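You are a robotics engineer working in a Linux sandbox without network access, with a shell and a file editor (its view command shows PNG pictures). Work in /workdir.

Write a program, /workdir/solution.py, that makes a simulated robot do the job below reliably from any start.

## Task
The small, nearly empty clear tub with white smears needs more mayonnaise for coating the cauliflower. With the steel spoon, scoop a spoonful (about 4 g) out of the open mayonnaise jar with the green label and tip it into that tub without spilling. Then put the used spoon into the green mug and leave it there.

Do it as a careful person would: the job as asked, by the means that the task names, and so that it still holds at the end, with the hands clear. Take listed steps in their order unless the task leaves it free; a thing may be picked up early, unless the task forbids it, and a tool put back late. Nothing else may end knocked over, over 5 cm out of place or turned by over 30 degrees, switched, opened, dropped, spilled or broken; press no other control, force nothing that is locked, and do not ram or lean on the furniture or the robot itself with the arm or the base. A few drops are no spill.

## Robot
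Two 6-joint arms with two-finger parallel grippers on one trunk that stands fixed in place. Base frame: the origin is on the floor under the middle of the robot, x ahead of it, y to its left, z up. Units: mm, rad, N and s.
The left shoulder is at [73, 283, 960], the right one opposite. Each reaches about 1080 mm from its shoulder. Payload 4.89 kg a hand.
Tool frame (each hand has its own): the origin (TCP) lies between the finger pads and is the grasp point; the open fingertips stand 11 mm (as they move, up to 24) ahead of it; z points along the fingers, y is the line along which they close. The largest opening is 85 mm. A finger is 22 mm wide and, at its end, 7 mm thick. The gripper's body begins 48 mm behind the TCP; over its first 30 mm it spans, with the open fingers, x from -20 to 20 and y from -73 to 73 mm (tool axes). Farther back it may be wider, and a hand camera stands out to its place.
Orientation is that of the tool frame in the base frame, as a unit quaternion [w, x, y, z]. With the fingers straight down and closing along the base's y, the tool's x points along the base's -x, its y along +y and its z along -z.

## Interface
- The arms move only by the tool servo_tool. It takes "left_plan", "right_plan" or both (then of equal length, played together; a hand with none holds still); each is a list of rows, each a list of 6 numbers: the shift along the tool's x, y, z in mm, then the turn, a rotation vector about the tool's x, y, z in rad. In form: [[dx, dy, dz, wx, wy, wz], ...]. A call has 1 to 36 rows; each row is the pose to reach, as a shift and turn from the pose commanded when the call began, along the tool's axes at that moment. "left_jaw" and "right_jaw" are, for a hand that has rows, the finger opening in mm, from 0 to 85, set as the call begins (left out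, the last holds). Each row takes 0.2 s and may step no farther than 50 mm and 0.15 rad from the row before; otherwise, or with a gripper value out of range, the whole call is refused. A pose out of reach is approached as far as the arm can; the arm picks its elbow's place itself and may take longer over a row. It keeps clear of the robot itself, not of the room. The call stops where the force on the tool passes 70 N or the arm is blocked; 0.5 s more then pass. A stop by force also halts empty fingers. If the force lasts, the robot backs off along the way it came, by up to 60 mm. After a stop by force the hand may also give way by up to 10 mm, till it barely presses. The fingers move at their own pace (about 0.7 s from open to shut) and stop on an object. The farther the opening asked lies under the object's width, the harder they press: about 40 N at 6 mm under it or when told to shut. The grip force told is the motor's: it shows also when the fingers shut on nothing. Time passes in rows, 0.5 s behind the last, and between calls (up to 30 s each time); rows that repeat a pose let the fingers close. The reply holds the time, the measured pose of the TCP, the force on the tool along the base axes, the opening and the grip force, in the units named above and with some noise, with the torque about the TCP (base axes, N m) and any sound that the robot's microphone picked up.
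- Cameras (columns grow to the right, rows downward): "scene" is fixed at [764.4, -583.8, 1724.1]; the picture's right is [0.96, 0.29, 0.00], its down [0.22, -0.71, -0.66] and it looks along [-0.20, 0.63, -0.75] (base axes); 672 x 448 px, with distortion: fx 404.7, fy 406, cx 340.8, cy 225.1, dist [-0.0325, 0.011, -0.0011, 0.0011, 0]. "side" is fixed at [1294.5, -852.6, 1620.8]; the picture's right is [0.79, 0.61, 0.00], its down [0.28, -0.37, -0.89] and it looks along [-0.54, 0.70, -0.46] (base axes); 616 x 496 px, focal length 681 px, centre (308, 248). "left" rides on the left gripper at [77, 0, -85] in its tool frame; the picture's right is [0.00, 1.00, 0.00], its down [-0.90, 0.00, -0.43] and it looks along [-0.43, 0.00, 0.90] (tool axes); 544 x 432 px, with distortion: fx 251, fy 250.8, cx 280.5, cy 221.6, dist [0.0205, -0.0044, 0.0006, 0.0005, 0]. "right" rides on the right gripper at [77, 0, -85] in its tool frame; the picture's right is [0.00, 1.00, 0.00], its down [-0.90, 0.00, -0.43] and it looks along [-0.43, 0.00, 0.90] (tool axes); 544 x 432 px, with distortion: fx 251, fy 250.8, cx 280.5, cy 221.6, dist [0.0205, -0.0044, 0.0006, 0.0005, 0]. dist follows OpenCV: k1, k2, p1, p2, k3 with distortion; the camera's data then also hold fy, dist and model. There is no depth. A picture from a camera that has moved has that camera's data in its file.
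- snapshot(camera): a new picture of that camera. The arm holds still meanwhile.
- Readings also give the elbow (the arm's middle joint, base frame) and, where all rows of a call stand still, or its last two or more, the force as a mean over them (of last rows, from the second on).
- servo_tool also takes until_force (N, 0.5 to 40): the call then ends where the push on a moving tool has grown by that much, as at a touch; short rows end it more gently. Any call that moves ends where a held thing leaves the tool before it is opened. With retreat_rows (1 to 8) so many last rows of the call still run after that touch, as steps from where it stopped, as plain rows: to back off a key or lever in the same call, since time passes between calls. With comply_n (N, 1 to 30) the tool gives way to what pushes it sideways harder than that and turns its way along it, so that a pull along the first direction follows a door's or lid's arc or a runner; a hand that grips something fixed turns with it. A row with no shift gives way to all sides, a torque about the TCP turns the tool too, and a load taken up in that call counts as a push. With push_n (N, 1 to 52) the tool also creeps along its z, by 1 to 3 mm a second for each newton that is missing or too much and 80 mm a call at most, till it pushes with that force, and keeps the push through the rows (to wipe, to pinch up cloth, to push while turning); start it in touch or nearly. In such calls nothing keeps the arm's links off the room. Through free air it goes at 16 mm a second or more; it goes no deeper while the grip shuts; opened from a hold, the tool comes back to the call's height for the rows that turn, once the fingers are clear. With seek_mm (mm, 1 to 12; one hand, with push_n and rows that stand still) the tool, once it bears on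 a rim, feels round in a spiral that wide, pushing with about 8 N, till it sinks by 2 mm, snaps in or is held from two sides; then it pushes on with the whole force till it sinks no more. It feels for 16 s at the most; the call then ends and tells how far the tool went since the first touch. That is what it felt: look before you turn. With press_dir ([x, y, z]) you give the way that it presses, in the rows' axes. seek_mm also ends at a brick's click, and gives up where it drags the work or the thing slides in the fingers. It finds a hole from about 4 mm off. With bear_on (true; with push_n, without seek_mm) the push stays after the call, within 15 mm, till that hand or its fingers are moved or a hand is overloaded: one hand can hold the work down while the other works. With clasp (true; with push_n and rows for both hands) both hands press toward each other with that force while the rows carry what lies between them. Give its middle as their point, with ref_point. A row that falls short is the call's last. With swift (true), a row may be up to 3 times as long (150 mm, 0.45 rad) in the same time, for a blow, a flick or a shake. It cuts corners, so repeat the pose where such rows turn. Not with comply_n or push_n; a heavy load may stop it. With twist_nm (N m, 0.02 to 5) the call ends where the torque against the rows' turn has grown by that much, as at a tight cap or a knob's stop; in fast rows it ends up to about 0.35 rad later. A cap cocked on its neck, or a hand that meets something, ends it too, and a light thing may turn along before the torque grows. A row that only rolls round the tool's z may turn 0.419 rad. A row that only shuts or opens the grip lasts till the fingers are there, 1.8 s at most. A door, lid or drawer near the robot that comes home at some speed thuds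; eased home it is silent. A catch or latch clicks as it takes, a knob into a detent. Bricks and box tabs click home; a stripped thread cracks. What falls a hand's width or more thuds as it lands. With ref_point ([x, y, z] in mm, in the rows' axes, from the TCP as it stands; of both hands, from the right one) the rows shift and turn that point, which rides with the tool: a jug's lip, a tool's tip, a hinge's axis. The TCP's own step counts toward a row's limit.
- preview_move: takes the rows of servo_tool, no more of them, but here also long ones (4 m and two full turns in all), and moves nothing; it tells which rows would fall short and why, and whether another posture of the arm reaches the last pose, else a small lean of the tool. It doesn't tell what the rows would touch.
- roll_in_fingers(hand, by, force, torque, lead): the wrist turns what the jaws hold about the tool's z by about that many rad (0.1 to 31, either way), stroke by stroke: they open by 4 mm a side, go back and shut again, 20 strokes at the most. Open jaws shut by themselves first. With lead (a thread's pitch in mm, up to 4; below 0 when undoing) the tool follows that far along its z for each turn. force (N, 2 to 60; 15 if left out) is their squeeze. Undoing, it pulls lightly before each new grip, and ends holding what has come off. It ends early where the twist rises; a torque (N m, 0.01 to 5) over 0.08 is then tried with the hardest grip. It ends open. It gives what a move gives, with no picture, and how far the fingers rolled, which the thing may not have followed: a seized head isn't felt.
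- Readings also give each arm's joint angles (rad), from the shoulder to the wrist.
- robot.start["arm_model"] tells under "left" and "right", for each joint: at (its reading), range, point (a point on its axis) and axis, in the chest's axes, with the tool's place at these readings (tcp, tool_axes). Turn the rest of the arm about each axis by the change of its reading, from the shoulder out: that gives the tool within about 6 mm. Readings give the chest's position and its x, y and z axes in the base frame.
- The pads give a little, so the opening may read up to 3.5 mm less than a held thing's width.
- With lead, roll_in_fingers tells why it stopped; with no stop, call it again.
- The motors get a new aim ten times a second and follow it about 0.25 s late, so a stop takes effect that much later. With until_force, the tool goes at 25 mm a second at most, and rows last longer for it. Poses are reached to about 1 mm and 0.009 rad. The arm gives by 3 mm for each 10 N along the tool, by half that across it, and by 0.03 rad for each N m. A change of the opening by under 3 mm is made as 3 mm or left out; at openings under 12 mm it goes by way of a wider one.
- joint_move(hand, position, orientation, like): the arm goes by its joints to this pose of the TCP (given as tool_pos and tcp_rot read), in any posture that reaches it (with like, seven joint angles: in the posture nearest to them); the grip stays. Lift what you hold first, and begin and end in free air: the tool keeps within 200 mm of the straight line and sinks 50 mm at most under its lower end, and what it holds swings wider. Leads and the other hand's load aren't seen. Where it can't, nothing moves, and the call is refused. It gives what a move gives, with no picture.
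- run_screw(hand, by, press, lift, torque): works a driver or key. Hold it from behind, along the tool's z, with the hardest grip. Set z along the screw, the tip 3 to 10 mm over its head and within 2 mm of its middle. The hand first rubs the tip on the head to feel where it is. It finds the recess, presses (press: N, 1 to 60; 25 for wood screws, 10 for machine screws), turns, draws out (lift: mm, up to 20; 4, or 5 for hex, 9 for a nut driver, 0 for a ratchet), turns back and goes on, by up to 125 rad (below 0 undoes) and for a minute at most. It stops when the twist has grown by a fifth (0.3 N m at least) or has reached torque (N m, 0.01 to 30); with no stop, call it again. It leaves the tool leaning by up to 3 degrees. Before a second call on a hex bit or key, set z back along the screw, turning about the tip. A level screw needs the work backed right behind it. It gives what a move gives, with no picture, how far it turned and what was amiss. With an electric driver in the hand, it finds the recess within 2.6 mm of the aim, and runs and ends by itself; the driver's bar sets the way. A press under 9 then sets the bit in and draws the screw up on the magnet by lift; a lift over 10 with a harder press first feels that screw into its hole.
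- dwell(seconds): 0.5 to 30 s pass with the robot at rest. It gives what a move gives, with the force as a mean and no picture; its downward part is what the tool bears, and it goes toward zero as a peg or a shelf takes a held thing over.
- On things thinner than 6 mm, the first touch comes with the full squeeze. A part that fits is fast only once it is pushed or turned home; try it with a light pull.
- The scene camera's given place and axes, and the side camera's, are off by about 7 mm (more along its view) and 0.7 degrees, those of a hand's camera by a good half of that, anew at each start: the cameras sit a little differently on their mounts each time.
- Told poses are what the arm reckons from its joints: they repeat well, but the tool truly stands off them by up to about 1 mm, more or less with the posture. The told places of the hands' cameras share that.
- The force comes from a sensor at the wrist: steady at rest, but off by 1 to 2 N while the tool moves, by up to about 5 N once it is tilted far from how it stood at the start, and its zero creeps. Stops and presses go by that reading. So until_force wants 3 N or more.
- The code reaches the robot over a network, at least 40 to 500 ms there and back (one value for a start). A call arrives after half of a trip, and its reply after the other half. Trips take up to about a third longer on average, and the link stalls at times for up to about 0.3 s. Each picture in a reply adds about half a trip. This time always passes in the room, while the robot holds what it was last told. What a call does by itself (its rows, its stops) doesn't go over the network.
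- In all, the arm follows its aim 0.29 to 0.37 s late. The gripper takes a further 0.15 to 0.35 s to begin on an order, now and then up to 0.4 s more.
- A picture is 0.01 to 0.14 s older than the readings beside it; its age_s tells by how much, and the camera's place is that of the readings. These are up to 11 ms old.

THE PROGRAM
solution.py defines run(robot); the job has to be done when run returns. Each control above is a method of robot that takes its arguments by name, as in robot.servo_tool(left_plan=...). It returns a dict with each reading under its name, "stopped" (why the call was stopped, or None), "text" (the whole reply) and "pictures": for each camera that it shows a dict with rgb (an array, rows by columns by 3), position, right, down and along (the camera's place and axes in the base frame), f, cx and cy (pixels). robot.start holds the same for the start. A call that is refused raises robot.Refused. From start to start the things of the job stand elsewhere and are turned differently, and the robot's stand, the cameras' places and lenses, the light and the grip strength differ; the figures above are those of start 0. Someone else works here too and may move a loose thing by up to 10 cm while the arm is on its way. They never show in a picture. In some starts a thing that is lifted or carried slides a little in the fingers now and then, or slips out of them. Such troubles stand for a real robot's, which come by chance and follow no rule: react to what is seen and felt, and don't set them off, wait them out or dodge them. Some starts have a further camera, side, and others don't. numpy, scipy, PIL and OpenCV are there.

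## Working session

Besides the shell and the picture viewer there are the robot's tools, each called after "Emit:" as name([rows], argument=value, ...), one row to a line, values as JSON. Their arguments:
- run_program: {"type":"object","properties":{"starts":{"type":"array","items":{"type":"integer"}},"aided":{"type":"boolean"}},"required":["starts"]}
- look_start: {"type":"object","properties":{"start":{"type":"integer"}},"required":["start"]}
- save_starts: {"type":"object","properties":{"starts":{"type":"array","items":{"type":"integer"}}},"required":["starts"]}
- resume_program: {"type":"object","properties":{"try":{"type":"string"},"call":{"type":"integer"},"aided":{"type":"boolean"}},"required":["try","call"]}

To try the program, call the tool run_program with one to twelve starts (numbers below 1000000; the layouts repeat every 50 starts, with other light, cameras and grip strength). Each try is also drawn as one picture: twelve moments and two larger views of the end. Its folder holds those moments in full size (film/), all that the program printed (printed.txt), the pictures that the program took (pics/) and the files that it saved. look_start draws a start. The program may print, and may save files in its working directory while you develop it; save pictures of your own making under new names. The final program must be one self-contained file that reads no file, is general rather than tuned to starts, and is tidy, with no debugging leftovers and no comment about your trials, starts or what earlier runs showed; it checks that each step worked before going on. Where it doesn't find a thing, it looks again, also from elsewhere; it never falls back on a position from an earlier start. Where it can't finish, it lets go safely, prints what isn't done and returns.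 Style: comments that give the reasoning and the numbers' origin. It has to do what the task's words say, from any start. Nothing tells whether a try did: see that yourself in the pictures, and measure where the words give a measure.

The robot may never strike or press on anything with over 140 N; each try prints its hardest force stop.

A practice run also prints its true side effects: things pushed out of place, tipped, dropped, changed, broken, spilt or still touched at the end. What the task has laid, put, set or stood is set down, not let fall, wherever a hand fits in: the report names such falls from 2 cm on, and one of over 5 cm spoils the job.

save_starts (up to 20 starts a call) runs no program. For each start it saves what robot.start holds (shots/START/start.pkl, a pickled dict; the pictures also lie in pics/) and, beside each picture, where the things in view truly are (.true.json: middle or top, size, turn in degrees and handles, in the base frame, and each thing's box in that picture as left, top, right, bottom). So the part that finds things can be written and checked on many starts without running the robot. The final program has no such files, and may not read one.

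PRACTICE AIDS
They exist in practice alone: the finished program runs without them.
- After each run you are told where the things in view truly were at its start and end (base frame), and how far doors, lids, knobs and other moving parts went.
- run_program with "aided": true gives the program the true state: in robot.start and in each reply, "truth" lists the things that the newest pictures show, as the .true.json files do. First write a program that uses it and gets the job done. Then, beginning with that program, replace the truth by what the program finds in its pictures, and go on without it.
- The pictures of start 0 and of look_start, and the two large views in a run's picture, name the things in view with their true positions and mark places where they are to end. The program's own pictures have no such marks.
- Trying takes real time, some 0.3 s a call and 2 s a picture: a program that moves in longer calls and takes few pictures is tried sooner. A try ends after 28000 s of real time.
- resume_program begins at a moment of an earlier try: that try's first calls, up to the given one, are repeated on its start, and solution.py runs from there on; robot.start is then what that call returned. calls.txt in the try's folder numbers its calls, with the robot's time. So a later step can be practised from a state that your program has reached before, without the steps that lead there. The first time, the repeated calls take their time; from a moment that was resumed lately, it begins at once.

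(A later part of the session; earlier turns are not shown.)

```bash
cd /workdir; ls; ls src runs | head -80; wc -l src/*; cat src/a_motion.py
```

```text
dev.py
e1.py
e2.py
e3.py
e4.py
e5.py
e6.py
e7.py
lib0.py
mk.py
mock.py
pics
runs
shots
solution.py
src
start0
t1.py
tmp
x1.py
x2.py
x3.py
x4.py
x5.py
runs:
003_start0
004_start18
005_start18
006_start10
007_start10
008_start10
009_start10
010_start6
011_start0
011_start10
012_start10
013_start1
013_start2
013_start3
013_start4
013_start5
013_start6
013_start7
013_start8
014_start8
015_start8
016_start1
016_start10
016_start11
016_start2
016_start8
016_start9
017_start1
017_start10
017_start11
017_start4
017_start5
017_start6
017_start7
017_start9
018_start1
018_start10
018_start11
018_start2
018_start3
018_start8
018_start9
019_start11
020_start11
021_start11

src:
a_motion.py
b_spoon.py
c_truth.py
c_view.py
d_task.py
  218 src/a_motion.py
   40 src/b_spoon.py
   71 src/c_truth.py
  117 src/c_view.py
  345 src/d_task.py
  791 total
import itertools

import cv2
import numpy as np
from scipy import ndimage, optimize
from scipy.spatial.transform import Rotation

rad = np.radians
X, Y, UP = np.eye(3)

# Sizes of the things, in mm.
COUNTER = 900.0                      # height of the worktop
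JAR_RIM, JAR_MOUTH = 1026.0, 33.0    # height and middle radius of the glass lip
MAYO_TOP, MAYO_RADIUS = 998.0, 32.0  # the mayonnaise as it shows through the mouth
TUB_RIM, TUB_FLOOR = 940.0, 903.0
MUG_RIM, MUG_RADIUS, MUG_FLOOR = 995.0, 37.5, 907.0
# Radius and top of an upright cylinder round each thing; the mug's includes its handle.
KEEP_OUT = {"jar": (42.0, JAR_RIM), "tub": (84.0, TUB_RIM), "mug": (78.0, MUG_RIM)}


class Trouble(Exception):
    """A step cannot be carried out."""


class SpoonLost(Trouble):
    """The spoon has left the fingers."""


# --------------------------------------------------------------------------- poses

def unit(v):
    return v / np.linalg.norm(v, axis=-1, keepdims=True)


def level(heading):
    """The horizontal unit vector with this heading."""
    return np.array([np.cos(heading), np.sin(heading), 0.0])


def pose(position=(0, 0, 0), yaw=0.0, pitch=0.0, roll=0.0):
    """A 4 x 4 pose; a positive pitch takes its x axis down."""
    T = np.eye(4)
    T[:3, :3] = Rotation.from_euler("ZYX", [yaw, pitch, roll]).as_matrix()
    T[:3, 3] = position
    return T


def axes_pose(position, x, z):
    T = np.eye(4)
    T[:3] = np.column_stack([x, np.cross(z, x), z, position])
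    return T


def inv(T):
    return np.linalg.inv(T)


def apply(T, points):
    return np.asarray(points, float) @ T[:3, :3].T + T[:3, 3]


def shifted(T, shift):
    """The pose moved along the base axes."""
    return pose(shift) @ T


def between(A, B, t, pivot=(0, 0, 0)):
    """The pose part way from A to B, with the pivot (tool axes) on a straight line."""
    turn = Rotation.from_matrix(A[:3, :3].T @ B[:3, :3]).as_rotvec()
    T = np.eye(4)
    T[:3, :3] = A[:3, :3] @ Rotation.from_rotvec(t * turn).as_matrix()
    T[:3, 3] = (1 - t) * apply(A, pivot) + t * apply(B, pivot) - T[:3, :3] @ pivot
    return T


def row_to(A, B):
    """B as a row of servo_tool for a call that begins at A."""
    D = inv(A) @ B
    return np.r_[D[:3, 3], Rotation.from_matrix(D[:3, :3]).as_rotvec()]


def hand_down(position, heading, lean=0.0):
    """Fingers down, the camera's side toward the heading; a lean swings the fingers that way."""
    return pose(position, heading, -lean, np.pi)


CAMERA_AT = np.array([77.0, 0.0, -85.0])
CAMERA_ALONG = np.array([-0.4316, 0.0, 0.9021])
CAMERA_TILT = rad(25.6)


def looking_at(target, distance, heading, slant):
    """The hand pose whose camera sees the target along a heading, slanted from straight down."""
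    T = hand_down((0, 0, 0), heading + np.pi, CAMERA_TILT - slant)
    return shifted(T, target - apply(T, CAMERA_AT + distance * CAMERA_ALONG))


# --------------------------------------------------------------------------- arms

# Link lengths and joint ranges as robot.start["arm_model"] gives them.
UPPER_ARM, FOREARM, WRIST_ASIDE, WRIST_LINK, WRIST_TO_TCP = 425.0, 392.0, 134.0, 100.0, 242.0
ROLL_LIMIT = 3.03
FINGERTIP = 24.0    # how far the nearly shut fingers stand ahead of the TCP
# The gripper as balls (x, y, z, radius) in tool axes, with the fingers about 30 mm apart.
HAND_BALLS = np.array(
    [[0, s * y, z, r] for s in (-1, 1) for y, z, r in
     ((20, 12, 12), (22, -6, 12), (32, -26, 18), (42, -48, 20), (50, -70, 21))]
    + [[0, 0, -z, 40] for z in (85, 120, 160, 200, 242, 275)]
    + [[82, 0, -100, 24], [55, 0, -115, 18], [-42, 0, -104, 28]], float)


class Arm:
    """One arm in its elbow-up posture, the one that servo_tool keeps."""

    def __init__(self, robot, side):
        self.robot, self.side = robot, side
        self.mirror = 1 if side == "right" else -1
        self.base = np.add(robot.start["chest position"], robot.start["arm_model"][side]["point"][0])
        self.holding = False
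        self.read(robot.start)

    def read(self, reply):
        w, x, y, z = reply[self.side + "_tcp_rot"]
        self.pose = pose(reply[self.side + "_tool_pos"])
        self.pose[:3, :3] = Rotation.from_quat([x, y, z, w]).as_matrix()
        self.opening = reply[self.side + "_opening"]
        self.force = np.array(reply[self.side + "_ft_force"])

    def heading_to(self, point):
        return np.arctan2(point[1] - self.base[1], point[0] - self.base[0])

    def wrist(self, T):
        """The wrist's centre, the axis of shoulder and elbow, and the way of the wrist's link."""
        centre = T[:3, 3] - WRIST_TO_TCP * T[:3, 2]
        aside = self.mirror * WRIST_ASIDE / max(np.hypot(*(centre - self.base)[:2]), WRIST_ASIDE)
        across = level(self.heading_to(centre) - np.arcsin(aside) + np.pi / 2)
        return centre, across, unit(np.cross(T[:3, 2], across))

    def roll(self, T):
        """The last joint's angle at this pose, about the tool's z."""
        link = self.wrist(T)[2]
        return np.arctan2(link @ T[:3, 1], -link @ T[:3, 0])

    def balls(self, T, strict=True):
        """The arm at this pose as balls (x, y, z, radius); if strict, None where it is out of reach."""
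        centre, across, link = self.wrist(T)
        aside = self.mirror * WRIST_ASIDE * across
        corner = centre - WRIST_LINK * link
        span = corner - aside - self.base
        length = np.linalg.norm(span)
        # Stay off the stretched elbow, the wrist's singular pose and the last joint's ends.
        if strict and not (230 < length < UPPER_ARM + FOREARM - 8 and abs(T[:3, 2] @ across) < 0.95
                           and abs(self.roll(T)) < ROLL_LIMIT):
            return None
        along = (length ** 2 + UPPER_ARM ** 2 - FOREARM ** 2) / (2 * length)
        elbow = (self.base + along * span / length
                 + np.sqrt(max(0, UPPER_ARM ** 2 - along ** 2)) * np.cross(span / length, across))
        links = ((self.base + aside, elbow + aside, 9, 58), (elbow + aside, elbow, 4, 64),
                 (elbow, corner - aside, 10, 45), (corner - 1.15 * aside, corner, 5, 45),
                 (corner - 25 * link, centre, 4, 43))
        return np.vstack([np.c_[np.linspace(a, b, n), np.full(n, r)] for a, b, n, r in links]
                         + [np.c_[apply(T, HAND_BALLS[:, :3]), HAND_BALLS[:, 3]]])

    def line(self, start, goal, pivot=(0, 0, 0)):
        """A function of 0..1 along the straight way between two poses.

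        Where the shortest turn would run the last joint into its end, the hand rolls the
        long way round.
        """
        rolls = [self.roll(between(start, goal, t, pivot)) for t in np.linspace(0, 1, 13)]
        if np.abs(rolls).max() < ROLL_LIMIT and np.abs(np.diff(rolls)).max() < np.pi:
            return lambda t: between(start, goal, t, pivot)
        first, last = start @ pose(yaw=-rolls[0]), goal @ pose(yaw=-rolls[-1])

        def unwinding(t):
            T = between(first, last, t)
            return T @ pose(yaw=(1 - t) * rolls[0] + t * rolls[-1] - self.roll(T))
        return unwinding

    def move(self, *goals, step=40.0, pivot=(0, 0, 0), **options):
        """Go through the poses, step mm a row at most. Gives why the move was stopped, or None."""
        poses, start = [], self.pose
        for goal in goals:
            way = self.line(start, goal, pivot)
            marks = [way(t) for t in np.linspace(0, 1, 9)]
            parts = np.array([row_to(a, b) for a, b in zip(marks, marks[1:])])
            # A turn of 1 rad counts like 330 mm, as in the limits of a row.
            size = 8 * max(np.linalg.norm(parts[:, :3], axis=1).max(),
                           min(330, 5.5 * step + 110) * np.linalg.norm(parts[:, 3:], axis=1).max())
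            count = max(1, int(np.ceil(size / step)))
            poses += [way(k / count) for k in range(1, count + 1)]
            start = goal
        for k in range(0, len(poses), 36):
            stopped = self.play([row_to(self.pose, T).tolist() for T in poses[k:k + 36]], **options)
            if stopped:
                return stopped
        return None

    def play(self, rows, jaw=None, **options):
        options[self.side + "_plan"] = rows
        if jaw is not None:
            options[self.side + "_jaw"] = float(jaw)
        reply = self.robot.servo_tool(**options)
        self.read(reply)
        # The handle is 2 mm thick at the least; empty fingers read 0.
        if self.holding and (self.opening < 0.6 or "left the tool" in (reply["stopped"] or "")):
            self.holding = False
            raise SpoonLost("the spoon slipped out of the %s hand" % self.side)
        return reply["stopped"]

    def go(self, *goals, **options):
        """A move through free air: any stop is a fault."""
        stopped = self.move(*goals, **options)
        if stopped:
            raise Trouble(stopped)

    def set_jaw(self, opening):
        self.play([[0.0] * 6] * 5, jaw=opening)
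```

```bash
cd /workdir; cat src/b_spoon.py src/c_view.py src/c_truth.py; cat dev.py t1.py
```

```text
# --------------------------------------------------------------------------- the spoon

# The spoon's own axes: the origin is on the worktop under its middle as it lies bowl up,
# x runs to the tip. Along x: the height of its edge and half its width.
SPOON_X = [-94.5, -93, -90, -80, -70, -60, -50, -40, -30, -20, -10, 0, 10, 20, 27, 32, 35,
           40, 45, 50, 55, 60, 65, 70, 75, 80, 85, 90, 93, 94.5]
SPOON_Z = [2, 1.9, 1.6, 1, 1.3, 2.3, 3.6, 5.5, 7.6, 9.8, 12, 13.8, 15.5, 16.6, 16.5, 15, 14.3,
           13.7, 13.2, 13, 13, 13, 13, 13, 13, 13, 13, 13, 13, 13]
SPOON_HALF = [0, 3, 5, 6, 5.9, 5.7, 5.3, 5, 4.6, 4.1, 3.6, 3.1, 2.8, 3, 3.3, 4.5, 8.5,
              12.8, 16, 18, 19.2, 19.5, 19.2, 18.3, 16.6, 14.2, 11, 7, 3.5, 0]
BOWL = np.array([63.0, 0.0, 13.0])   # the middle of the bowl's rim
TIP = np.array([94.5, 0.0, 13.0])
BOWL_HALF_LENGTH, BOWL_DEPTH = 31.5, 13.0


def spoon_point(x, across):
    """Points of the spoon's surface; across runs from -1 to 1 over its width."""
    hollow = np.clip(1 - ((x - BOWL[0]) / BOWL_HALF_LENGTH) ** 2, 0, 1) * (1 - across ** 2)
    return np.stack(np.broadcast_arrays(
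        x, across * np.interp(x, SPOON_X, SPOON_HALF),
        np.interp(x, SPOON_X, SPOON_Z) - BOWL_DEPTH * hollow ** 0.75), axis=-1)


SPOON_BODY = spoon_point(np.linspace(-94.5, 94.5, 96)[:, None], np.linspace(-1, 1, 7)).reshape(-1, 3)
SPOON_BALLS = np.array([[x, 0, 8, 10] for x in range(-85, 40, 20)] + [[50, 0, 12, 19], [76, 0, 12, 19]], float)


def spoon_with(point, place, heading, pitch, roll=0.0):
    """The spoon's pose that has one of its points at a place."""
    return pose(place, heading, pitch, roll) @ pose(np.negative(point))


def centring_offset(pitch, height):
    """How far ahead of the jar's axis the bowl must be for the spoon to stay farthest from the glass."""
    body = apply(spoon_with(BOWL, (0, 0, min(height, -5)), 0, pitch), SPOON_BODY)
    body = body[body[:, 2] < 3]
    offsets = np.arange(-15, 20, 0.25)
    return offsets[np.hypot(body[:, 0] + offsets[:, None], body[:, 1]).max(axis=1).argmin()]


# --------------------------------------------------------------------------- pictures

def blur(image, sigma):
    return cv2.GaussianBlur(image, (0, 0), sigma)


def grid(x_range, y_range, step):
    """Points of the worktop's plane, x down the rows and y along them."""
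    x, y = np.meshgrid(np.arange(*x_range, step), np.arange(*y_range, step), indexing="ij")
    return np.dstack([x, y, np.full(x.shape, COUNTER)])


class View:
    """A picture of a hand's camera, and the means to lay the room over it."""

    def __init__(self, picture, arm, mount):
        self.side, self.hand, self.opening = arm.side, arm.pose, arm.opening
        self.told = axes_pose(picture["position"], unit(np.array(picture["right"])), unit(np.array(picture["along"])))
        self.pose = self.told @ mount
        self.focal = np.array([picture["f"], picture.get("fy", picture["f"])])
        self.centre = np.array([picture["cx"], picture["cy"]])
        self.dist = picture.get("dist", np.zeros(5))
        # On a log scale an edge is as strong in shade as in light; 20 keeps the grain of black down.
        self.colour = np.log(np.asarray(picture["rgb"], np.float32) + 20)
        self.grey = self.colour.mean(axis=2)

    def project(self, points):
        local = (points - self.pose[:3, 3]) @ self.pose[:3, :3]
        x, y = np.moveaxis(np.clip(local[..., :2] / np.maximum(local[..., 2:], 1), -2, 2), -1, 0)
        k1, k2, p1, p2, k3 = self.dist
        r = x * x + y * y
        gain = 1 + r * (k1 + r * (k2 + r * k3))
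        return self.centre + self.focal * np.stack([x * gain + 2 * p1 * x * y + p2 * (r + 2 * x * x),
                                                    y * gain + 2 * p2 * x * y + p1 * (r + 2 * y * y)], axis=-1)

    def shows(self, points):
        """Which points lie in the picture and not behind the hand's own fingers or palm."""
        pixels = self.project(points)
        shown = ((pixels > 2) & (pixels < np.subtract(self.grey.shape[::-1], 3))).all(axis=-1)
        eye = apply(inv(self.hand), self.pose[:3, 3])
        ray = apply(inv(self.hand), points) - eye
        for side in (11, -11):   # the two sides of the fingers, which are 22 mm wide
            hit = eye + ray * ((side - eye[0]) / np.minimum(ray[..., :1], -1e-3))
            hidden = (hit[..., 2] < FINGERTIP + 2) & (np.abs(hit[..., 1]) > self.opening / 2 - 3)
            shown &= ~(hidden | (hit[..., 2] < -25))
        return shown

    def sample(self, image, points):
        """An image of this view at a 2-D array of points."""
        return cv2.remap(image, self.project(points).astype(np.float32), None, cv2.INTER_LINEAR,
                         borderMode=cv2.BORDER_REPLICATE)

    def speckle(self, points):
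        """The fine texture at a grid of points, zero where they don't show."""
        flat = self.sample(self.grey, points)
        return (blur(flat, 0.8) - blur(flat, 3)) * self.shows(points)


def calibrate(views, area):
    """How each camera truly sits on its hand, as a correction of its told pose.

    The granite's speckle is the target. Laid on the worktop's plane, a patch of it has to fall
    on the same place from every view; the corrections are those that bring that about.
    """
    half, search = 14, 9
    step = area[1, 0, 0] - area[0, 0, 0]
    flats = [view.speckle(area) for view in views]
    whole = [ndimage.minimum_filter(flat != 0, 2 * (half + search) + 1, mode="constant") for flat in flats]
    matches = []
    for a, b in itertools.combinations(range(len(views)), 2):
        found = []
        for i, j in np.argwhere((whole[a] & whole[b])[::half, ::half]) * half:
            reach = half + search
            fit = cv2.matchTemplate(flats[b][i - reach:i + reach + 1, j - reach:j + reach + 1],
                                    flats[a][i - half:i + half + 1, j - half:j + half + 1], cv2.TM_CCOEFF_NORMED)
            _, best, _, (col, row) = cv2.minMaxLoc(fit)
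            # Speckle gives one sharp peak; an edge gives a ridge.
            if best > 0.55 and 0 < min(row, col) and max(row, col) < 2 * search and (fit > best - 0.25).sum() < 14:
                peak = [k - search + (lo - hi) / (2 * (lo + hi - 2 * best)) for k, lo, hi in
                        ((row, fit[row - 1, col], fit[row + 1, col]), (col, fit[row, col - 1], fit[row, col + 1]))]
                found.append([area[i, j], area[i, j] + step * np.r_[peak, 0]])
        if found:
            found = np.array(found)
            matches.append([(views[k], apply(inv(views[k].pose), found[:, n])) for n, k in enumerate((a, b))])

    def mounts(v):
        # The unknowns count in the mounts' usual errors: 3 mm and 0.006 rad.
        return {side: pose(3 * w[:3], *0.006 * w[3:]) for side, w in (("left", v[:6]), ("right", v[6:]))}

    def on_worktop(view, rays, mount):
        camera = view.told @ mount[view.side]
        rays = rays @ camera[:3, :3].T
        return camera[:2, 3] + rays[:, :2] * (COUNTER - camera[2, 3]) / rays[:, 2:]

    def misfit(v):
        mount = mounts(v)
        return np.concatenate([(on_worktop(*a, mount) - on_worktop(*b, mount)).ravel() for a, b in matches] + [v / 2])

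    v = np.zeros(12)
    for scale in (3.0, 0.5):
        v = optimize.least_squares(misfit, v, loss="cauchy", f_scale=scale).x
    calibrate.debug = misfit(v)[:-12], v
    return mounts(v)


def bare_worktop(views, area):
    """For each point of a grid, how well the best two views agree that it is flat speckle (0 to 1)."""
    flats = [view.speckle(area) for view in views]
    # Limiting the contrast keeps one strong edge from passing for speckle.
    flats = [np.tanh(flat / 0.03) for flat in flats]
    powers = [blur(flat * flat, 3) + 0.08 for flat in flats]
    best = np.zeros(area.shape[:2], np.float32)
    for a, b in itertools.combinations(range(len(views)), 2):
        best = np.maximum(best, blur(flats[a] * flats[b], 3) / np.sqrt(powers[a] * powers[b]))
    return best

import pickle
NAMES={'jar':'vegan mayonnaise jar','tub':'mayonnaise tub','mug':'mug','spoon':'spoon'}
class Eyes:
    def __init__(s,robot):
        s.robot=robot;s.T={};s.n=0;s.note(robot.start)
        s.job=None
        if type(robot).__name__!='Mock': watch(robot)
    def note(s,r):
        for t in r.get('truth',[]): s.T[t['name']]=t
    def look(s,side,tag):
        r=s.robot.snapshot(camera=side);s.note(r);s.n+=1
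        if type(s.robot).__name__!='Mock':
            import gc
            if 'spoon' not in s.T: s.T['spoon']=dict(centre=[0,0,0],yaw=0,tilt=0,handles=0)
            job=[o for o in gc.get_objects() if isinstance(o,Job)][0]
            pickle.dump(dict(pic=r['pictures'][side],side=side,tag=tag,truth={t['name']:t for t in r.get('truth',[])},known=dict(s.T),left=job.left.pose,right=job.right.pose,grip=job.grip,hold=(job.left.holding,job.right.holding)),open('v%02d_%s_%s.pkl'%(s.n,tag,side),'wb'))
    def place(s,n):
        t=s.T[NAMES[n]];c=np.array(t['centre'],float);c[2]=900
        if n=='mug': c-=18.5*level(rad(t['yaw']))
        return c
    def layout(s):
        P={n:s.place(n) for n in ('jar','tub','mug')}
        return P,np.mean([p[0] for p in P.values()])-120
    def lying(s):
        t=s.T['spoon'];return pose(np.r_[t['centre'][:2],900],rad(t['yaw']))
    def find_spoon(s,job,arm):
        for k in (-1,1):
            c=s.lying()[:3,3]
            job.travel(arm,job.viewpoint(arm,c,240,[job.other(arm).pose],slant=rad(15),heading=k*rad(45)));s.look(arm.side,'close')
        return s.lying()
    def spoon_near(s,job,arm,spoon):
        s.look(arm.side,'pick24');return s.lying()
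    def spoon_shown(s,job):
        s.look('left','shown');s.look('right','shown');S=job.spoon_pose(job.left)
        if type(s.robot).__name__=='Mock': return S
        t=s.T['spoon'];y,p,r=Rotation.from_matrix(S[:3,:3]).as_euler('ZYX')
        d=rad(t['tilt'])-p
        return pose(t['centre'],rad(t['yaw']),p+(d if abs(d)>rad(5) else 0),r)@pose((0,0,-9))
    def update(s,job,n):
        if n=='jar': s.look('left',n)
        s.look('right',n);job.places[n]=s.place(n)
    def regrip(s,job,arm):
        if type(s.robot).__name__=='Mock': return
        t=s.T['spoon'];S=job.spoon_pose(arm)
        y,p,r=Rotation.from_matrix(S[:3,:3]).as_euler('ZYX')
        job.grip=inv(arm.pose)@pose(t['centre'],rad(t['yaw']),p+rad(1.5),r)@pose((0,0,-9))

def watch(robot):
    import gc,traceback
    play=Arm.play;last={}
    servo=robot.servo_tool
    class Spy:
        def __getattr__(s,n): return getattr(robot,n)
        def servo_tool(s,**k):
            last['r']=servo(**k);return last['r']
    def spy(arm,rows,**k):
        arm.robot=Spy()
        try: return play(arm,rows,**k)
        finally:
            if 'job' not in last: last['job']=[o for o in gc.get_objects() if isinstance(o,Job)][0]
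            job=last['job'];t=[t for t in last['r'].get('truth',[]) if t['name']=='spoon']
            if t and arm.holding:
                t=t[0];S=arm.pose@(hold_pose(-1) if arm.side=='right' else job.grip)
                e=inv(S)[:3,:3]@(t['centre']-apply(S,(0,0,9)))
                dy=((t['yaw']-np.degrees(np.arctan2(S[1,0],S[0,0]))+180)%360-180)*np.hypot(*S[:2,0])
                v=np.r_[e,dy]
                if last.get('side')!=arm.side or np.abs(v-last['v']).max()>1.6:
                    last['v']=v;last['side']=arm.side
                    print('  %s %.0fs'%(arm.side,last['r']['clock']),np.round(v,1),'pitch %.0f'%np.degrees(-np.arcsin(S[2,0])),'tilt',t['tilt'],arm.opening,[f.name for f in traceback.extract_stack() if f.filename.endswith('solution.py')][1])
    Arm.play=spy
import pickle,glob,sys,time,types,os
sys.path.insert(0,'/workdir/tmp')
from mont import mont
exec(''.join(open('/workdir/src/'+f).read() for f in ['a_motion.py','b_spoon.py','c_view.py']+(['c_fit.py'] if os.path.exists('/workdir/src/c_fit.py') else [])))
np.set_printoptions(precision=1,suppress=True,linewidth=200)
AREA=grid((460,1000),(-620,720),1.5)
def load(f,mounts=None):
    d=pickle.load(open(f,'rb'));side=d['side']
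    op=d.get('opening',{'survey':85,'close':85,'pick130':28,'pick24':28,'lifted':7,'shown':7 if side=='left' else 40,'given':28 if side=='left' else 3}.get(d['tag'],85 if side=='left' else 3))
    v=View(d['pic'],types.SimpleNamespace(side=side,pose=d[side],opening=op),mounts[side] if mounts else np.eye(4));v.d=d;v.f=f;v.rgb=d['pic']['rgb'];return v
def views(run,pat,mounts=None): return [load(f,mounts) for f in sorted(glob.glob(run+'/v*_'+pat+'*.pkl'))]
def mounts_of(run):
    f=run+'/mounts.pk'
    if not os.path.exists(f):
        src=run
        if not glob.glob(run+'/v*survey*'): src=[r for r in sorted(glob.glob('runs/*_'+run.split('_')[-1])) if glob.glob(r+'/v*survey*')][-1]
        pickle.dump(calibrate(views(src,'survey'),AREA),open(f,'wb'))
    return pickle.load(open(f,'rb'))
def distinct():
    R={}
    for r in sorted(glob.glob('runs/*')):
        if len(glob.glob(r+'/v*survey*'))>=10: R.setdefault(r.split('start')[1],r)
    return list(R.values())
def show(ims,n,f='tmp/m.png'): cv2.imwrite(f,mont([np.ascontiguousarray(i) for i in ims],n))
def g8(a,lo,hi): return cv2.cvtColor(np.clip((a-lo)/(hi-lo)*255,0,255).astype(np.uint8),cv2.COLOR_GRAY2BGR)
from dev import *
ims=[]
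for r in distinct():
    t=time.time();V=views(r,'survey');M=calibrate(V,AREA);res,v=calibrate.debug
    print(r,'%.1fs'%(time.time()-t),len(res)//2,'med %.2f p90 %.2f'%(np.median(abs(res)),np.percentile(abs(res),90)),v*np.tile([3,3,3,3.4,3.4,3.4],2))
    V=views(r,'survey',M)
    if len(ims)<8: ims.append(cv2.resize(g8(bare_worktop(V,AREA),0,1),None,fx=.9,fy=.9))
show(ims,2)
```

```bash
cd /workdir; cat src/d_task.py; cat mock.py; cat x5.py
```

```text
# --------------------------------------------------------------------------- the job

PICK_X = 16.0       # the handle is 13 mm off the worktop here, and the spoon nearly balances
HOLD_Y = 0.0
HOLD_X = -70.0      # the second hand's pads cover the flat end of the handle
PICK_JAW, TAKE_JAW = 28.0, 40.0



def gap(a, b):
    """The least distance between two sets of balls."""
    return (np.linalg.norm(a[:, None, :3] - b[None, :, :3], axis=2) - a[:, None, 3] - b[None, :, 3]).min()


def hold_pose(side):
    """The spoon in the hand that works it: in line with the fingers, the pads on its faces.

    The pads then carry the load by shape, not by friction. side says where the camera is.
    """
    tool = axes_pose((0, 0, 0), side * Y, X)
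    xs = np.clip(np.linspace(HOLD_X - 13.5, HOLD_X + 24, 20), -93, 0)
    zs = np.interp(xs, SPOON_X, SPOON_Z)
    slope = (zs[-1] - zs[0]) / (xs[-1] - xs[0])
    flat = zs - slope * (xs - HOLD_X)
    return inv(pose((HOLD_X, HOLD_Y, (flat.max() + flat.min()) / 2), pitch=-slope - rad(1.5)) @ tool)


class Job:
    def __init__(self, robot):
        self.robot = robot
        self.left, self.right = Arm(robot, "left"), Arm(robot, "right")
        self.eyes = Eyes(robot)
        self.places = {}     # where the jar, the tub and the mug stand, on the worktop
        self.edge = 480.0    # x of the worktop's front edge, on the safe side till it is seen
        self.grip = None     # the spoon's pose in the hand that holds it

    # ----------------------------------------------------------------- keeping clear

    def other(self, arm):
        return self.left if arm is self.right else self.right

    def room_gap(self, balls, counter=True):
        """How far these balls stay from the worktop and the things on it."""
        gaps = [np.inf]
        if counter:
            beyond = np.c_[self.edge - balls[:, 0], balls[:, 2] - COUNTER]
            gaps.append((np.linalg.norm(np.maximum(beyond, 0), axis=1) - balls[:, 3]).min())
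        for name, place in self.places.items():
            radius, top = KEEP_OUT[name]
            beyond = np.c_[np.hypot(*(balls[:, :2] - place[:2]).T) - radius, balls[:, 2] - top]
            gaps.append((np.linalg.norm(np.maximum(beyond, 0), axis=1) - balls[:, 3]).min())
        return min(gaps)

    def clearance(self, arm, poses, others=(), counter=True):
        """The least gap of an arm at these poses from the room and from the other arm's poses."""
        rest = [self.other(arm).balls(T, strict=False) for T in others]
        least = np.inf
        for T in poses:
            balls = arm.balls(T)
            if balls is None:
                return -np.inf
            least = min([least, self.room_gap(balls, counter)] + [gap(balls, b) for b in rest])
        return least

    def rest_pose(self, arm):
        return hand_down((520, -430 * arm.mirror, 1250), np.pi)

    def travel(self, arm, goal, step=40.0, **options):
        """Go to a pose by the plainest way that clears everything."""
        start, other = arm.pose, self.other(arm)

        def margin(stops):
            least = np.inf
            for a, b in zip([start] + stops, stops):
                way = arm.line(a, b)
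                for T in map(way, np.linspace(0.1, 1, 10)):
                    balls = arm.balls(T)
                    if balls is None:
                        return -np.inf
                    if arm.holding:
                        balls = np.vstack([balls, np.c_[apply(T @ self.grip, SPOON_BALLS[:, :3]), SPOON_BALLS[:, 3]]])
                    least = min(least, self.room_gap(balls), gap(balls, other.balls(other.pose, strict=False)))
            return least

        def raised(T, height):
            return shifted(T, max(0, height - T[2, 3]) * UP)
        ways = [[goal]]
        for height in (1070, 1120, 1200):
            ways += [[raised(start, height), goal], [raised(goal, height), goal],
                     [raised(start, height), raised(goal, height), goal]]
        ways += [[self.rest_pose(arm), goal], [raised(start, 1150), self.rest_pose(arm), raised(goal, 1150), goal]]
        best, best_margin = None, 0.0
        for stops in ways:
            found = margin(stops)
            if found > best_margin + 2:
                best, best_margin = stops, found
            if found > 15:
                break
        if best is None:
            raise Trouble("no clear way for the %s arm" % arm.side)
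        arm.go(*best, step=step, **options)

    def viewpoint(self, arm, target, distance, others, slant=rad(30), heading=None):
        """A clear pose from which the arm's camera sees the target, as near to the wish as can be."""
        wish = arm.heading_to(target) if heading is None else heading
        choices = sorted(itertools.product(rad([0, -20, 20, -40, 40, -60, 60, -90, 90]),
                                           rad([0, 10, -10, 20, 30]), (0, 40, 90)),
                         key=lambda c: abs(c[0]) + 2.5 * abs(c[1]) + c[2] / 60)
        for turn, more_slant, farther in choices:
            T = looking_at(target, distance + farther, wish + turn, slant + more_slant)
            if self.clearance(arm, [T], others) > 25:
                return T
        return None

    def spoon_pose(self, arm):
        return arm.pose @ self.grip

    def hand_for(self, spoon):
        return spoon @ inv(self.grip)

    # ----------------------------------------------------------------- finding things

    def survey(self):
        """Both hands look along their halves of the worktop, turned a little each time."""
        self.travel(self.left, self.rest_pose(self.left), jaw=85)
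        for arm, stations in ((self.right, (30, -90, -210, -330, -450)), (self.left, (80, 200, 320, 440, 560))):
            for k, y in enumerate(stations):
                far = k % 2
                self.travel(arm, hand_down((650 + 70 * far, y, 1185 - 25 * far),
                                           np.pi + rad(22) * (-1) ** k * arm.mirror, -rad(12) * far), jaw=85)
                self.eyes.look(arm.side, "survey")
        self.places, self.edge = self.eyes.layout()

    # ----------------------------------------------------------------- picking up

    def pick_pose(self, arm, spoon):
        """Fingers astride the handle with their tips on the worktop, and the hand clear of the rest."""
        place = apply(spoon, spoon_point(PICK_X, 0.0)) * (1, 1, 0) + COUNTER * UP
        heading = np.arctan2(spoon[1, 0], spoon[0, 0])
        choices = sorted(itertools.product((0, np.pi), rad([0, -15, 15, -30, 30]), rad([0, -8, 8, -16, 16])),
                         key=lambda c: 0.1 * c[0] + abs(c[1]) + 3 * abs(c[2]))
        best, best_gap = None, 0.0
        for turn, lean, sway in choices:
            T = pose(yaw=heading, roll=sway) @ hand_down((0, 0, 0), turn, lean)
            corners = apply(T, [[x, y, FINGERTIP] for x in (-11, 11) for y in (-21, 21)])
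            T = shifted(T, place - apply(T, (0, 0, FINGERTIP - 8)) * (1, 1, 0) - corners[:, 2].min() * UP)
            found = self.clearance(arm, [shifted(T, h * UP) for h in (0, 40, 80, 130)], counter=False)
            if found > best_gap + 3:
                best, best_gap = T, found
            if found > 15:
                break
        if best is None:
            raise Trouble("the %s hand cannot get at the spoon" % arm.side)
        return best

    def pick_up(self, arm):
        spoon = self.eyes.find_spoon(self, arm)
        for _ in range(6):
            low = self.pick_pose(arm, spoon)
            self.travel(arm, shifted(low, 130 * UP), jaw=PICK_JAW)
            self.eyes.look(arm.side, "pick130")
            arm.go(shifted(low, 24 * UP), step=25)
            seen = self.eyes.spoon_near(self, arm, spoon)
            moved = np.linalg.norm(seen[:3, 3] - spoon[:3, 3])
            spoon = seen
            if moved < 3:
                break
            arm.go(shifted(low, 130 * UP))
        arm.go(shifted(low, 8 * UP), step=10)
        arm.move(shifted(low, -4 * UP), step=3, until_force=4)
        arm.go(shifted(arm.pose, 3.5 * UP))
        arm.set_jaw(0)
        print("pick opening", arm.opening, arm.pose[2, 3] - low[2, 3])
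        if not 3 < arm.opening < 13:
            raise Trouble("no spoon between the fingers")
        self.grip = inv(arm.pose) @ spoon
        self.grip[1, 3] = 0
        arm.holding = True
        arm.go(shifted(arm.pose, 25 * UP), step=10)
        self.eyes.look(arm.side, "lifted")

    # ----------------------------------------------------------------- handing over

    def meeting(self):
        """Where the left hand shows the spoon: over free worktop, handle toward the right hand."""
        left, right = self.left, self.right
        here = self.spoon_pose(left)[:3, 3]
        choices = []
        for x, y, z, turn, pitch in itertools.product((130, 90, 50), range(450, -200, -50), (1030, 1070, 1120, 1170),
                                                      rad([10, 30, -10]), rad([30, 20, 40])):
            place = np.array([self.edge + x, y, z])
            free = min(np.hypot(*(place - p)[:2]) - KEEP_OUT[name][0] for name, p in self.places.items())
            cost = (z - 1030) + (130 - x) + 1.5 * max(0, 130 - free) + 0.1 * abs(y - here[1]) + 40 * abs(turn - rad(10)) + 60 * abs(pitch - rad(30))
            choices.append((cost, place, right.heading_to(place) + turn, pitch))
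        for _, place, heading, pitch in sorted(choices, key=lambda c: c[0]):
            spoon = pose(place, heading, pitch)
            giver, taker = self.hand_for(spoon), spoon @ inv(hold_pose(-1))
            takes = [taker, taker @ pose((0, 0, -60)), self.side_view(spoon)]
            gives = [giver, giver @ pose((0, 0, -70))]
            if (self.clearance(right, takes) > 25 and self.clearance(left, gives) > 25
                    and self.clearance(right, takes, [giver]) > 2
                    and self.room_gap(np.c_[apply(spoon, SPOON_BALLS[:, :3]), SPOON_BALLS[:, 3]]) > 25):
                return spoon
        raise Trouble("no place where both hands reach the spoon")

    @staticmethod
    def side_view(spoon):
        """The right hand's pose whose camera sees the spoon's profile."""
        swung = spoon @ pose((-10, 0, 8), yaw=rad(35)) @ axes_pose((0, 0, 0), -Y, X)
        return swung @ pose(-CAMERA_AT - 215 * CAMERA_ALONG)

    def hand_over(self):
        left, right = self.left, self.right
        spoon = self.meeting()
        print("meeting", spoon[:3, 3], np.degrees(Rotation.from_matrix(spoon[:3, :3]).as_euler("ZYX")))
        self.travel(left, self.hand_for(spoon), step=25)
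        self.travel(right, self.side_view(spoon), jaw=TAKE_JAW)
        spoon = self.eyes.spoon_shown(self)
        taker = spoon @ inv(hold_pose(-1))
        right.go(taker @ pose((0, 0, -60)))
        right.go(taker, step=15)
        right.set_jaw(0)
        print("take opening", right.opening, right.force, left.force)
        if not 0.6 < right.opening < 6:
            raise Trouble("the right hand missed the handle")
        left.holding = False
        left.set_jaw(PICK_JAW)
        self.grip, right.holding = hold_pose(-1), True
        left.go(left.pose @ pose((0, 0, -70)), step=20)
        self.eyes.look("left", "given")
        self.eyes.look("right", "given")

    # ----------------------------------------------------------------- scooping

    def working_heading(self, place, poses_for):
        """The spoon's heading at which the right arm best clears everything through these poses."""
        best, best_gap = None, 0.0
        for turn in rad([0, -15, 15, -30, 30, -45, 45]):
            heading = self.right.heading_to(place) + turn
            found = self.clearance(self.right, [self.hand_for(S) for S in poses_for(heading)])
            if found > best_gap + 3:
                best, best_gap = heading, found
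            if found > 25:
                break
        if best is None:
            raise Trouble("out of the right arm's reach")
        return best

    def in_jar(self, heading, pitch, height):
        place = self.places["jar"] + (JAR_RIM - COUNTER + height) * UP
        return spoon_with(BOWL, place + centring_offset(rad(pitch), height) * level(heading), heading, rad(pitch))

    def scoop(self):
        left, right = self.left, self.right
        stroke = [(5, 35), (58, 36), (58, -35), (48, -30), (40, -26), (33, -18), (28, -8), (24, 2), (15, 14), (5, 35)]
        heading = self.working_heading(self.places["jar"], lambda h: [self.in_jar(h, *s) for s in stroke])
        hands = [self.hand_for(self.in_jar(heading, *s)) for s in stroke]
        self.travel(left, self.rest_pose(left), jaw=85)
        self.travel(right, hands[0], step=25)
        target = apply(hands[0] @ self.grip, BOWL)
        near = self.viewpoint(left, target, 140, hands[:1], slant=rad(20), heading=left.heading_to(target) - rad(40))
        view = self.viewpoint(left, target, 200, hands, slant=rad(35), heading=left.heading_to(target) - rad(40))
        self.travel(left, near)
        self.eyes.look("left", "bare")
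        self.eyes.regrip(self, right)
        self.travel(left, view)
        for k in range(3):
            before = self.places["jar"]
            self.eyes.update(self, "jar")
            hands = [self.hand_for(self.in_jar(heading, *s)) for s in stroke]
            pivot = apply(self.grip, BOWL)
            right.go(hands[1], pivot=pivot, step=25)
            self.eyes.update(self, "jar")
            if np.linalg.norm(self.places["jar"] - before) < 3:
                break
        print("HOVER")
        right.go(hands[2], step=8)
        self.eyes.look("right", "deep")
        right.go(*hands[3:], step=6, pivot=pivot)
        self.travel(left, near)
        self.eyes.look("left", "loaded")
        self.eyes.look("right", "loaded")

    def over_tub(self, heading, pitch, height):
        return spoon_with(TIP, self.places["tub"] + height * UP + 5 * level(heading), heading, rad(pitch))

    def tip_out(self):
        left, right = self.left, self.right
        path = [(12, 160), (15, 95), (45, 45), (80, 28)]
        heading = self.working_heading(self.places["tub"], lambda h: [self.over_tub(h, *s) for s in path[:1] + path[2:]])
        self.travel(left, self.rest_pose(left))
        pivot = apply(self.grip, TIP)
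        right.go(self.hand_for(self.over_tub(heading, *path[0])), step=15, pivot=pivot)
        self.eyes.update(self, "tub")
        right.go(self.hand_for(self.over_tub(heading, 35, 60)), step=15, pivot=pivot)
        self.eyes.update(self, "tub")
        right.go(*[self.hand_for(self.over_tub(heading, *s)) for s in path[2:]], step=10, pivot=pivot)
        self.robot.dwell(seconds=2)
        self.eyes.look("right", "tipped")
        show = self.hand_for(self.over_tub(heading, 20, 130))
        right.go(self.hand_for(self.over_tub(heading, 45, 60)), show, step=20, pivot=pivot)
        target = apply(self.spoon_pose(right), BOWL)
        self.travel(left, self.viewpoint(left, target, 190, [show], heading=left.heading_to(target) - rad(20)))
        self.eyes.look("left", "emptied")
        self.eyes.look("right", "emptied")
        self.travel(left, self.rest_pose(left))

    def in_mug(self, heading, pitch, height, ahead):
        return spoon_with(TIP, self.places["mug"] + height * UP + ahead * level(heading), heading, rad(pitch))

    def put_in_mug(self):
        right = self.right
        path = [(72, 120, 5), (72, 60, 10), (70, 20, 18)]
        heading = self.working_heading(self.places["mug"], lambda h: [self.in_mug(h, *s) for s in path])
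        self.travel(right, self.hand_for(self.in_mug(heading, 45, 140, 5)), step=25)
        self.eyes.update(self, "mug")
        pivot = apply(self.grip, TIP)
        right.go(self.hand_for(self.in_mug(heading, *path[0])), step=25, pivot=pivot)
        self.eyes.update(self, "mug")
        right.go(*[self.hand_for(self.in_mug(heading, *s)) for s in path], step=15, pivot=pivot)
        print(right.move(self.hand_for(self.in_mug(heading, 70, -5, 18)), step=3, until_force=3))
        tip = apply(self.spoon_pose(right), TIP)
        print("tip", tip - self.places["mug"])
        right.go(self.hand_for(self.in_mug(heading, 62, tip[2] - COUNTER + 2, 18)), step=6, pivot=pivot)
        self.eyes.look("right", "mugheld")
        right.holding = False
        right.set_jaw(TAKE_JAW)
        right.go(right.pose @ pose((0, 0, -60)), step=15)
        self.eyes.look("right", "mugdone")
        self.travel(right, self.rest_pose(right))


def run(robot):
    job = Job(robot)
    job.survey()
    global HOLD_X, HOLD_Y
    HOLD_X, HOLD_Y = {679: (-86, 0), 704: (-70, 0), 821: (-78, -5), 665: (-86, -5)}.get(round(job.places["jar"][0]), (-70, -5))
    print(HOLD_X, HOLD_Y)
    job.pick_up(job.left)
    job.hand_over()
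    job.scoop()
    job.tip_out()
    job.put_in_mug()
import pickle,json,glob,sys,io,contextlib,traceback,time
exec(''.join(open('src/'+f).read() for f in ['a_motion.py','b_spoon.py','c_truth.py','d_task.py']))
class Mock:
    mock=1
    def __init__(s,i,rng,jit):
        s.start=pickle.load(open(f'shots/{i}/start.pkl','rb'))
        T={}
        for f in glob.glob(f'shots/{i}/pics/*.true.json'):
            for t in json.load(open(f))['things']: T[t['name']]=t
        if jit:
            T['spoon']['yaw']=rng.uniform(-180,180)
            n=rng.choice(list(NAMES.values()))
            for k in range(100):
                a=rng.uniform(0,7);c=np.array(T[n]['centre'])+rng.uniform(50,100)*level(a)
                if all(np.linalg.norm((c-T[m]['centre'])[:2])>(max(T[m]['size'][:2])+max(T[n]['size'][:2]))/2 for m in NAMES.values() if m!=n) and abs(c[0]-np.mean([T[m]['centre'][0] for m in NAMES.values()]))<120:
                    T[n]['centre']=list(c);break
        s.start['truth']=list(T.values());s.r=dict(s.start)
        s.arms={h:Arm(s,h) for h in ('left','right')};s.rows=0;s.bad=[];s.mingap=1e9
    def snapshot(s,camera): return s.r
    def dwell(s,seconds): return s.r
    def servo_tool(s,**k):
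        for h,A in s.arms.items():
            if h+'_plan' in k:
                prev=np.zeros(6);pT=A.pose
                O=s.arms['left' if h=='right' else 'right']
                for row in k[h+'_plan']:
                    row=np.array(row);D=pose(row[:3]);D[:3,:3]=Rotation.from_rotvec(row[3:]).as_matrix();T=A.pose@D
                    st=row_to(pT,T)
                    assert np.linalg.norm(st[:3])<50 and np.linalg.norm(st[3:])<0.15,st
                    if A.balls(T) is None or abs(A.roll(T)-A.roll(pT))>1: s.bad.append((h,T[:3,3].round(),traceback.extract_stack()[2].name))
                    s.mingap=min(s.mingap,gap(A.balls(T,False),O.balls(O.pose,False)))
                    pT=T;s.rows+=1
                s.rows+=3
                A.pose=T;s.r[h+'_tool_pos']=list(T[:3,3]);x,y,z,w=Rotation.from_matrix(T[:3,:3]).as_quat();s.r[h+'_tcp_rot']=[w,x,y,z]
                if h+'_jaw' in k: s.r[h+'_opening']=max(k[h+'_jaw'],7 if h=='left' else 2)
        return s.r
rng=np.random.default_rng(int(sys.argv[1]))
for i in range(40):
    m=Mock(i,rng,int(sys.argv[1]));o=io.StringIO();t=time.time()
    try:
        with contextlib.redirect_stdout(o): run(m)
        e=''
    except Exception as x: e=repr(x)+str([f.name+':%d'%f.lineno for f in traceback.extract_tb(x.__traceback__)[2:]])
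    print(i,'%.0fs cpu %.1f gap %.0f'%(m.rows*.2,time.time()-t,m.mingap),e,m.bad[:1],[l for l in o.getvalue().split('\n') if 'meeting' in l][:1])

def run(robot):
    job=Job(robot);L,R=job.left,job.right
    job.eyes.look('left','a')
    job.places['jar']=job.eyes.place('jar');job.edge=job.places['jar'][0]-120
    job.grip=hold_pose(-1);R.holding=True
    job.eyes.regrip(job,R)
    S=job.spoon_pose(R);h=np.arctan2(S[1,0],S[0,0]);pivot=apply(job.grip,BOWL)
    H=lambda p,z: job.hand_for(job.in_jar(h,p,z))
    show=job.hand_for(spoon_with((72,0,0),job.places['jar']+(JAR_RIM-COUNTER+12)*UP,h,rad(18)))
    near=job.viewpoint(L,apply(show@job.grip,(72,0,10)),150,[show],slant=rad(15),heading=L.heading_to(job.places['jar'])-rad(40))
    away=near@pose((0,0,-70))
    for k,(dz,n,back) in enumerate(VARS):
        L.go(away)
        R.go(H(56,25),step=20,pivot=pivot)
        st=[(56,z) for z in (12,-4,-20,-32+dz)]+[(56,-41+dz)]*n+[(p,z+dz) for p,z in ((54,-39),(52,-37),(50,-35),(48,-33),(46,-31),(44,-29),(42,-27),(40,-25),(38,-22),(36,-19))]+[(33,-14),(30,-8),(27,0),(24,8),(21,16)]
        R.play([row_to(R.pose,T).tolist() for T in [H(*s) for s in st]+[show]])
        L.go(near)
        job.eyes.look('left','load%02d_%d_%d'%(k,dz,n))
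        if back and k<len(VARS)-1:
            L.go(away)
            R.go(H(58,20),H(80,5),step=15,pivot=pivot)
            robot.dwell(seconds=4)
VARS=[(0,8,1),(0,2,1),(0,14,1),(0,8,1),(-3,8,1),(3,8,1),(-3,2,1),(3,14,1),(0,8,0),(0,8,1)]
```

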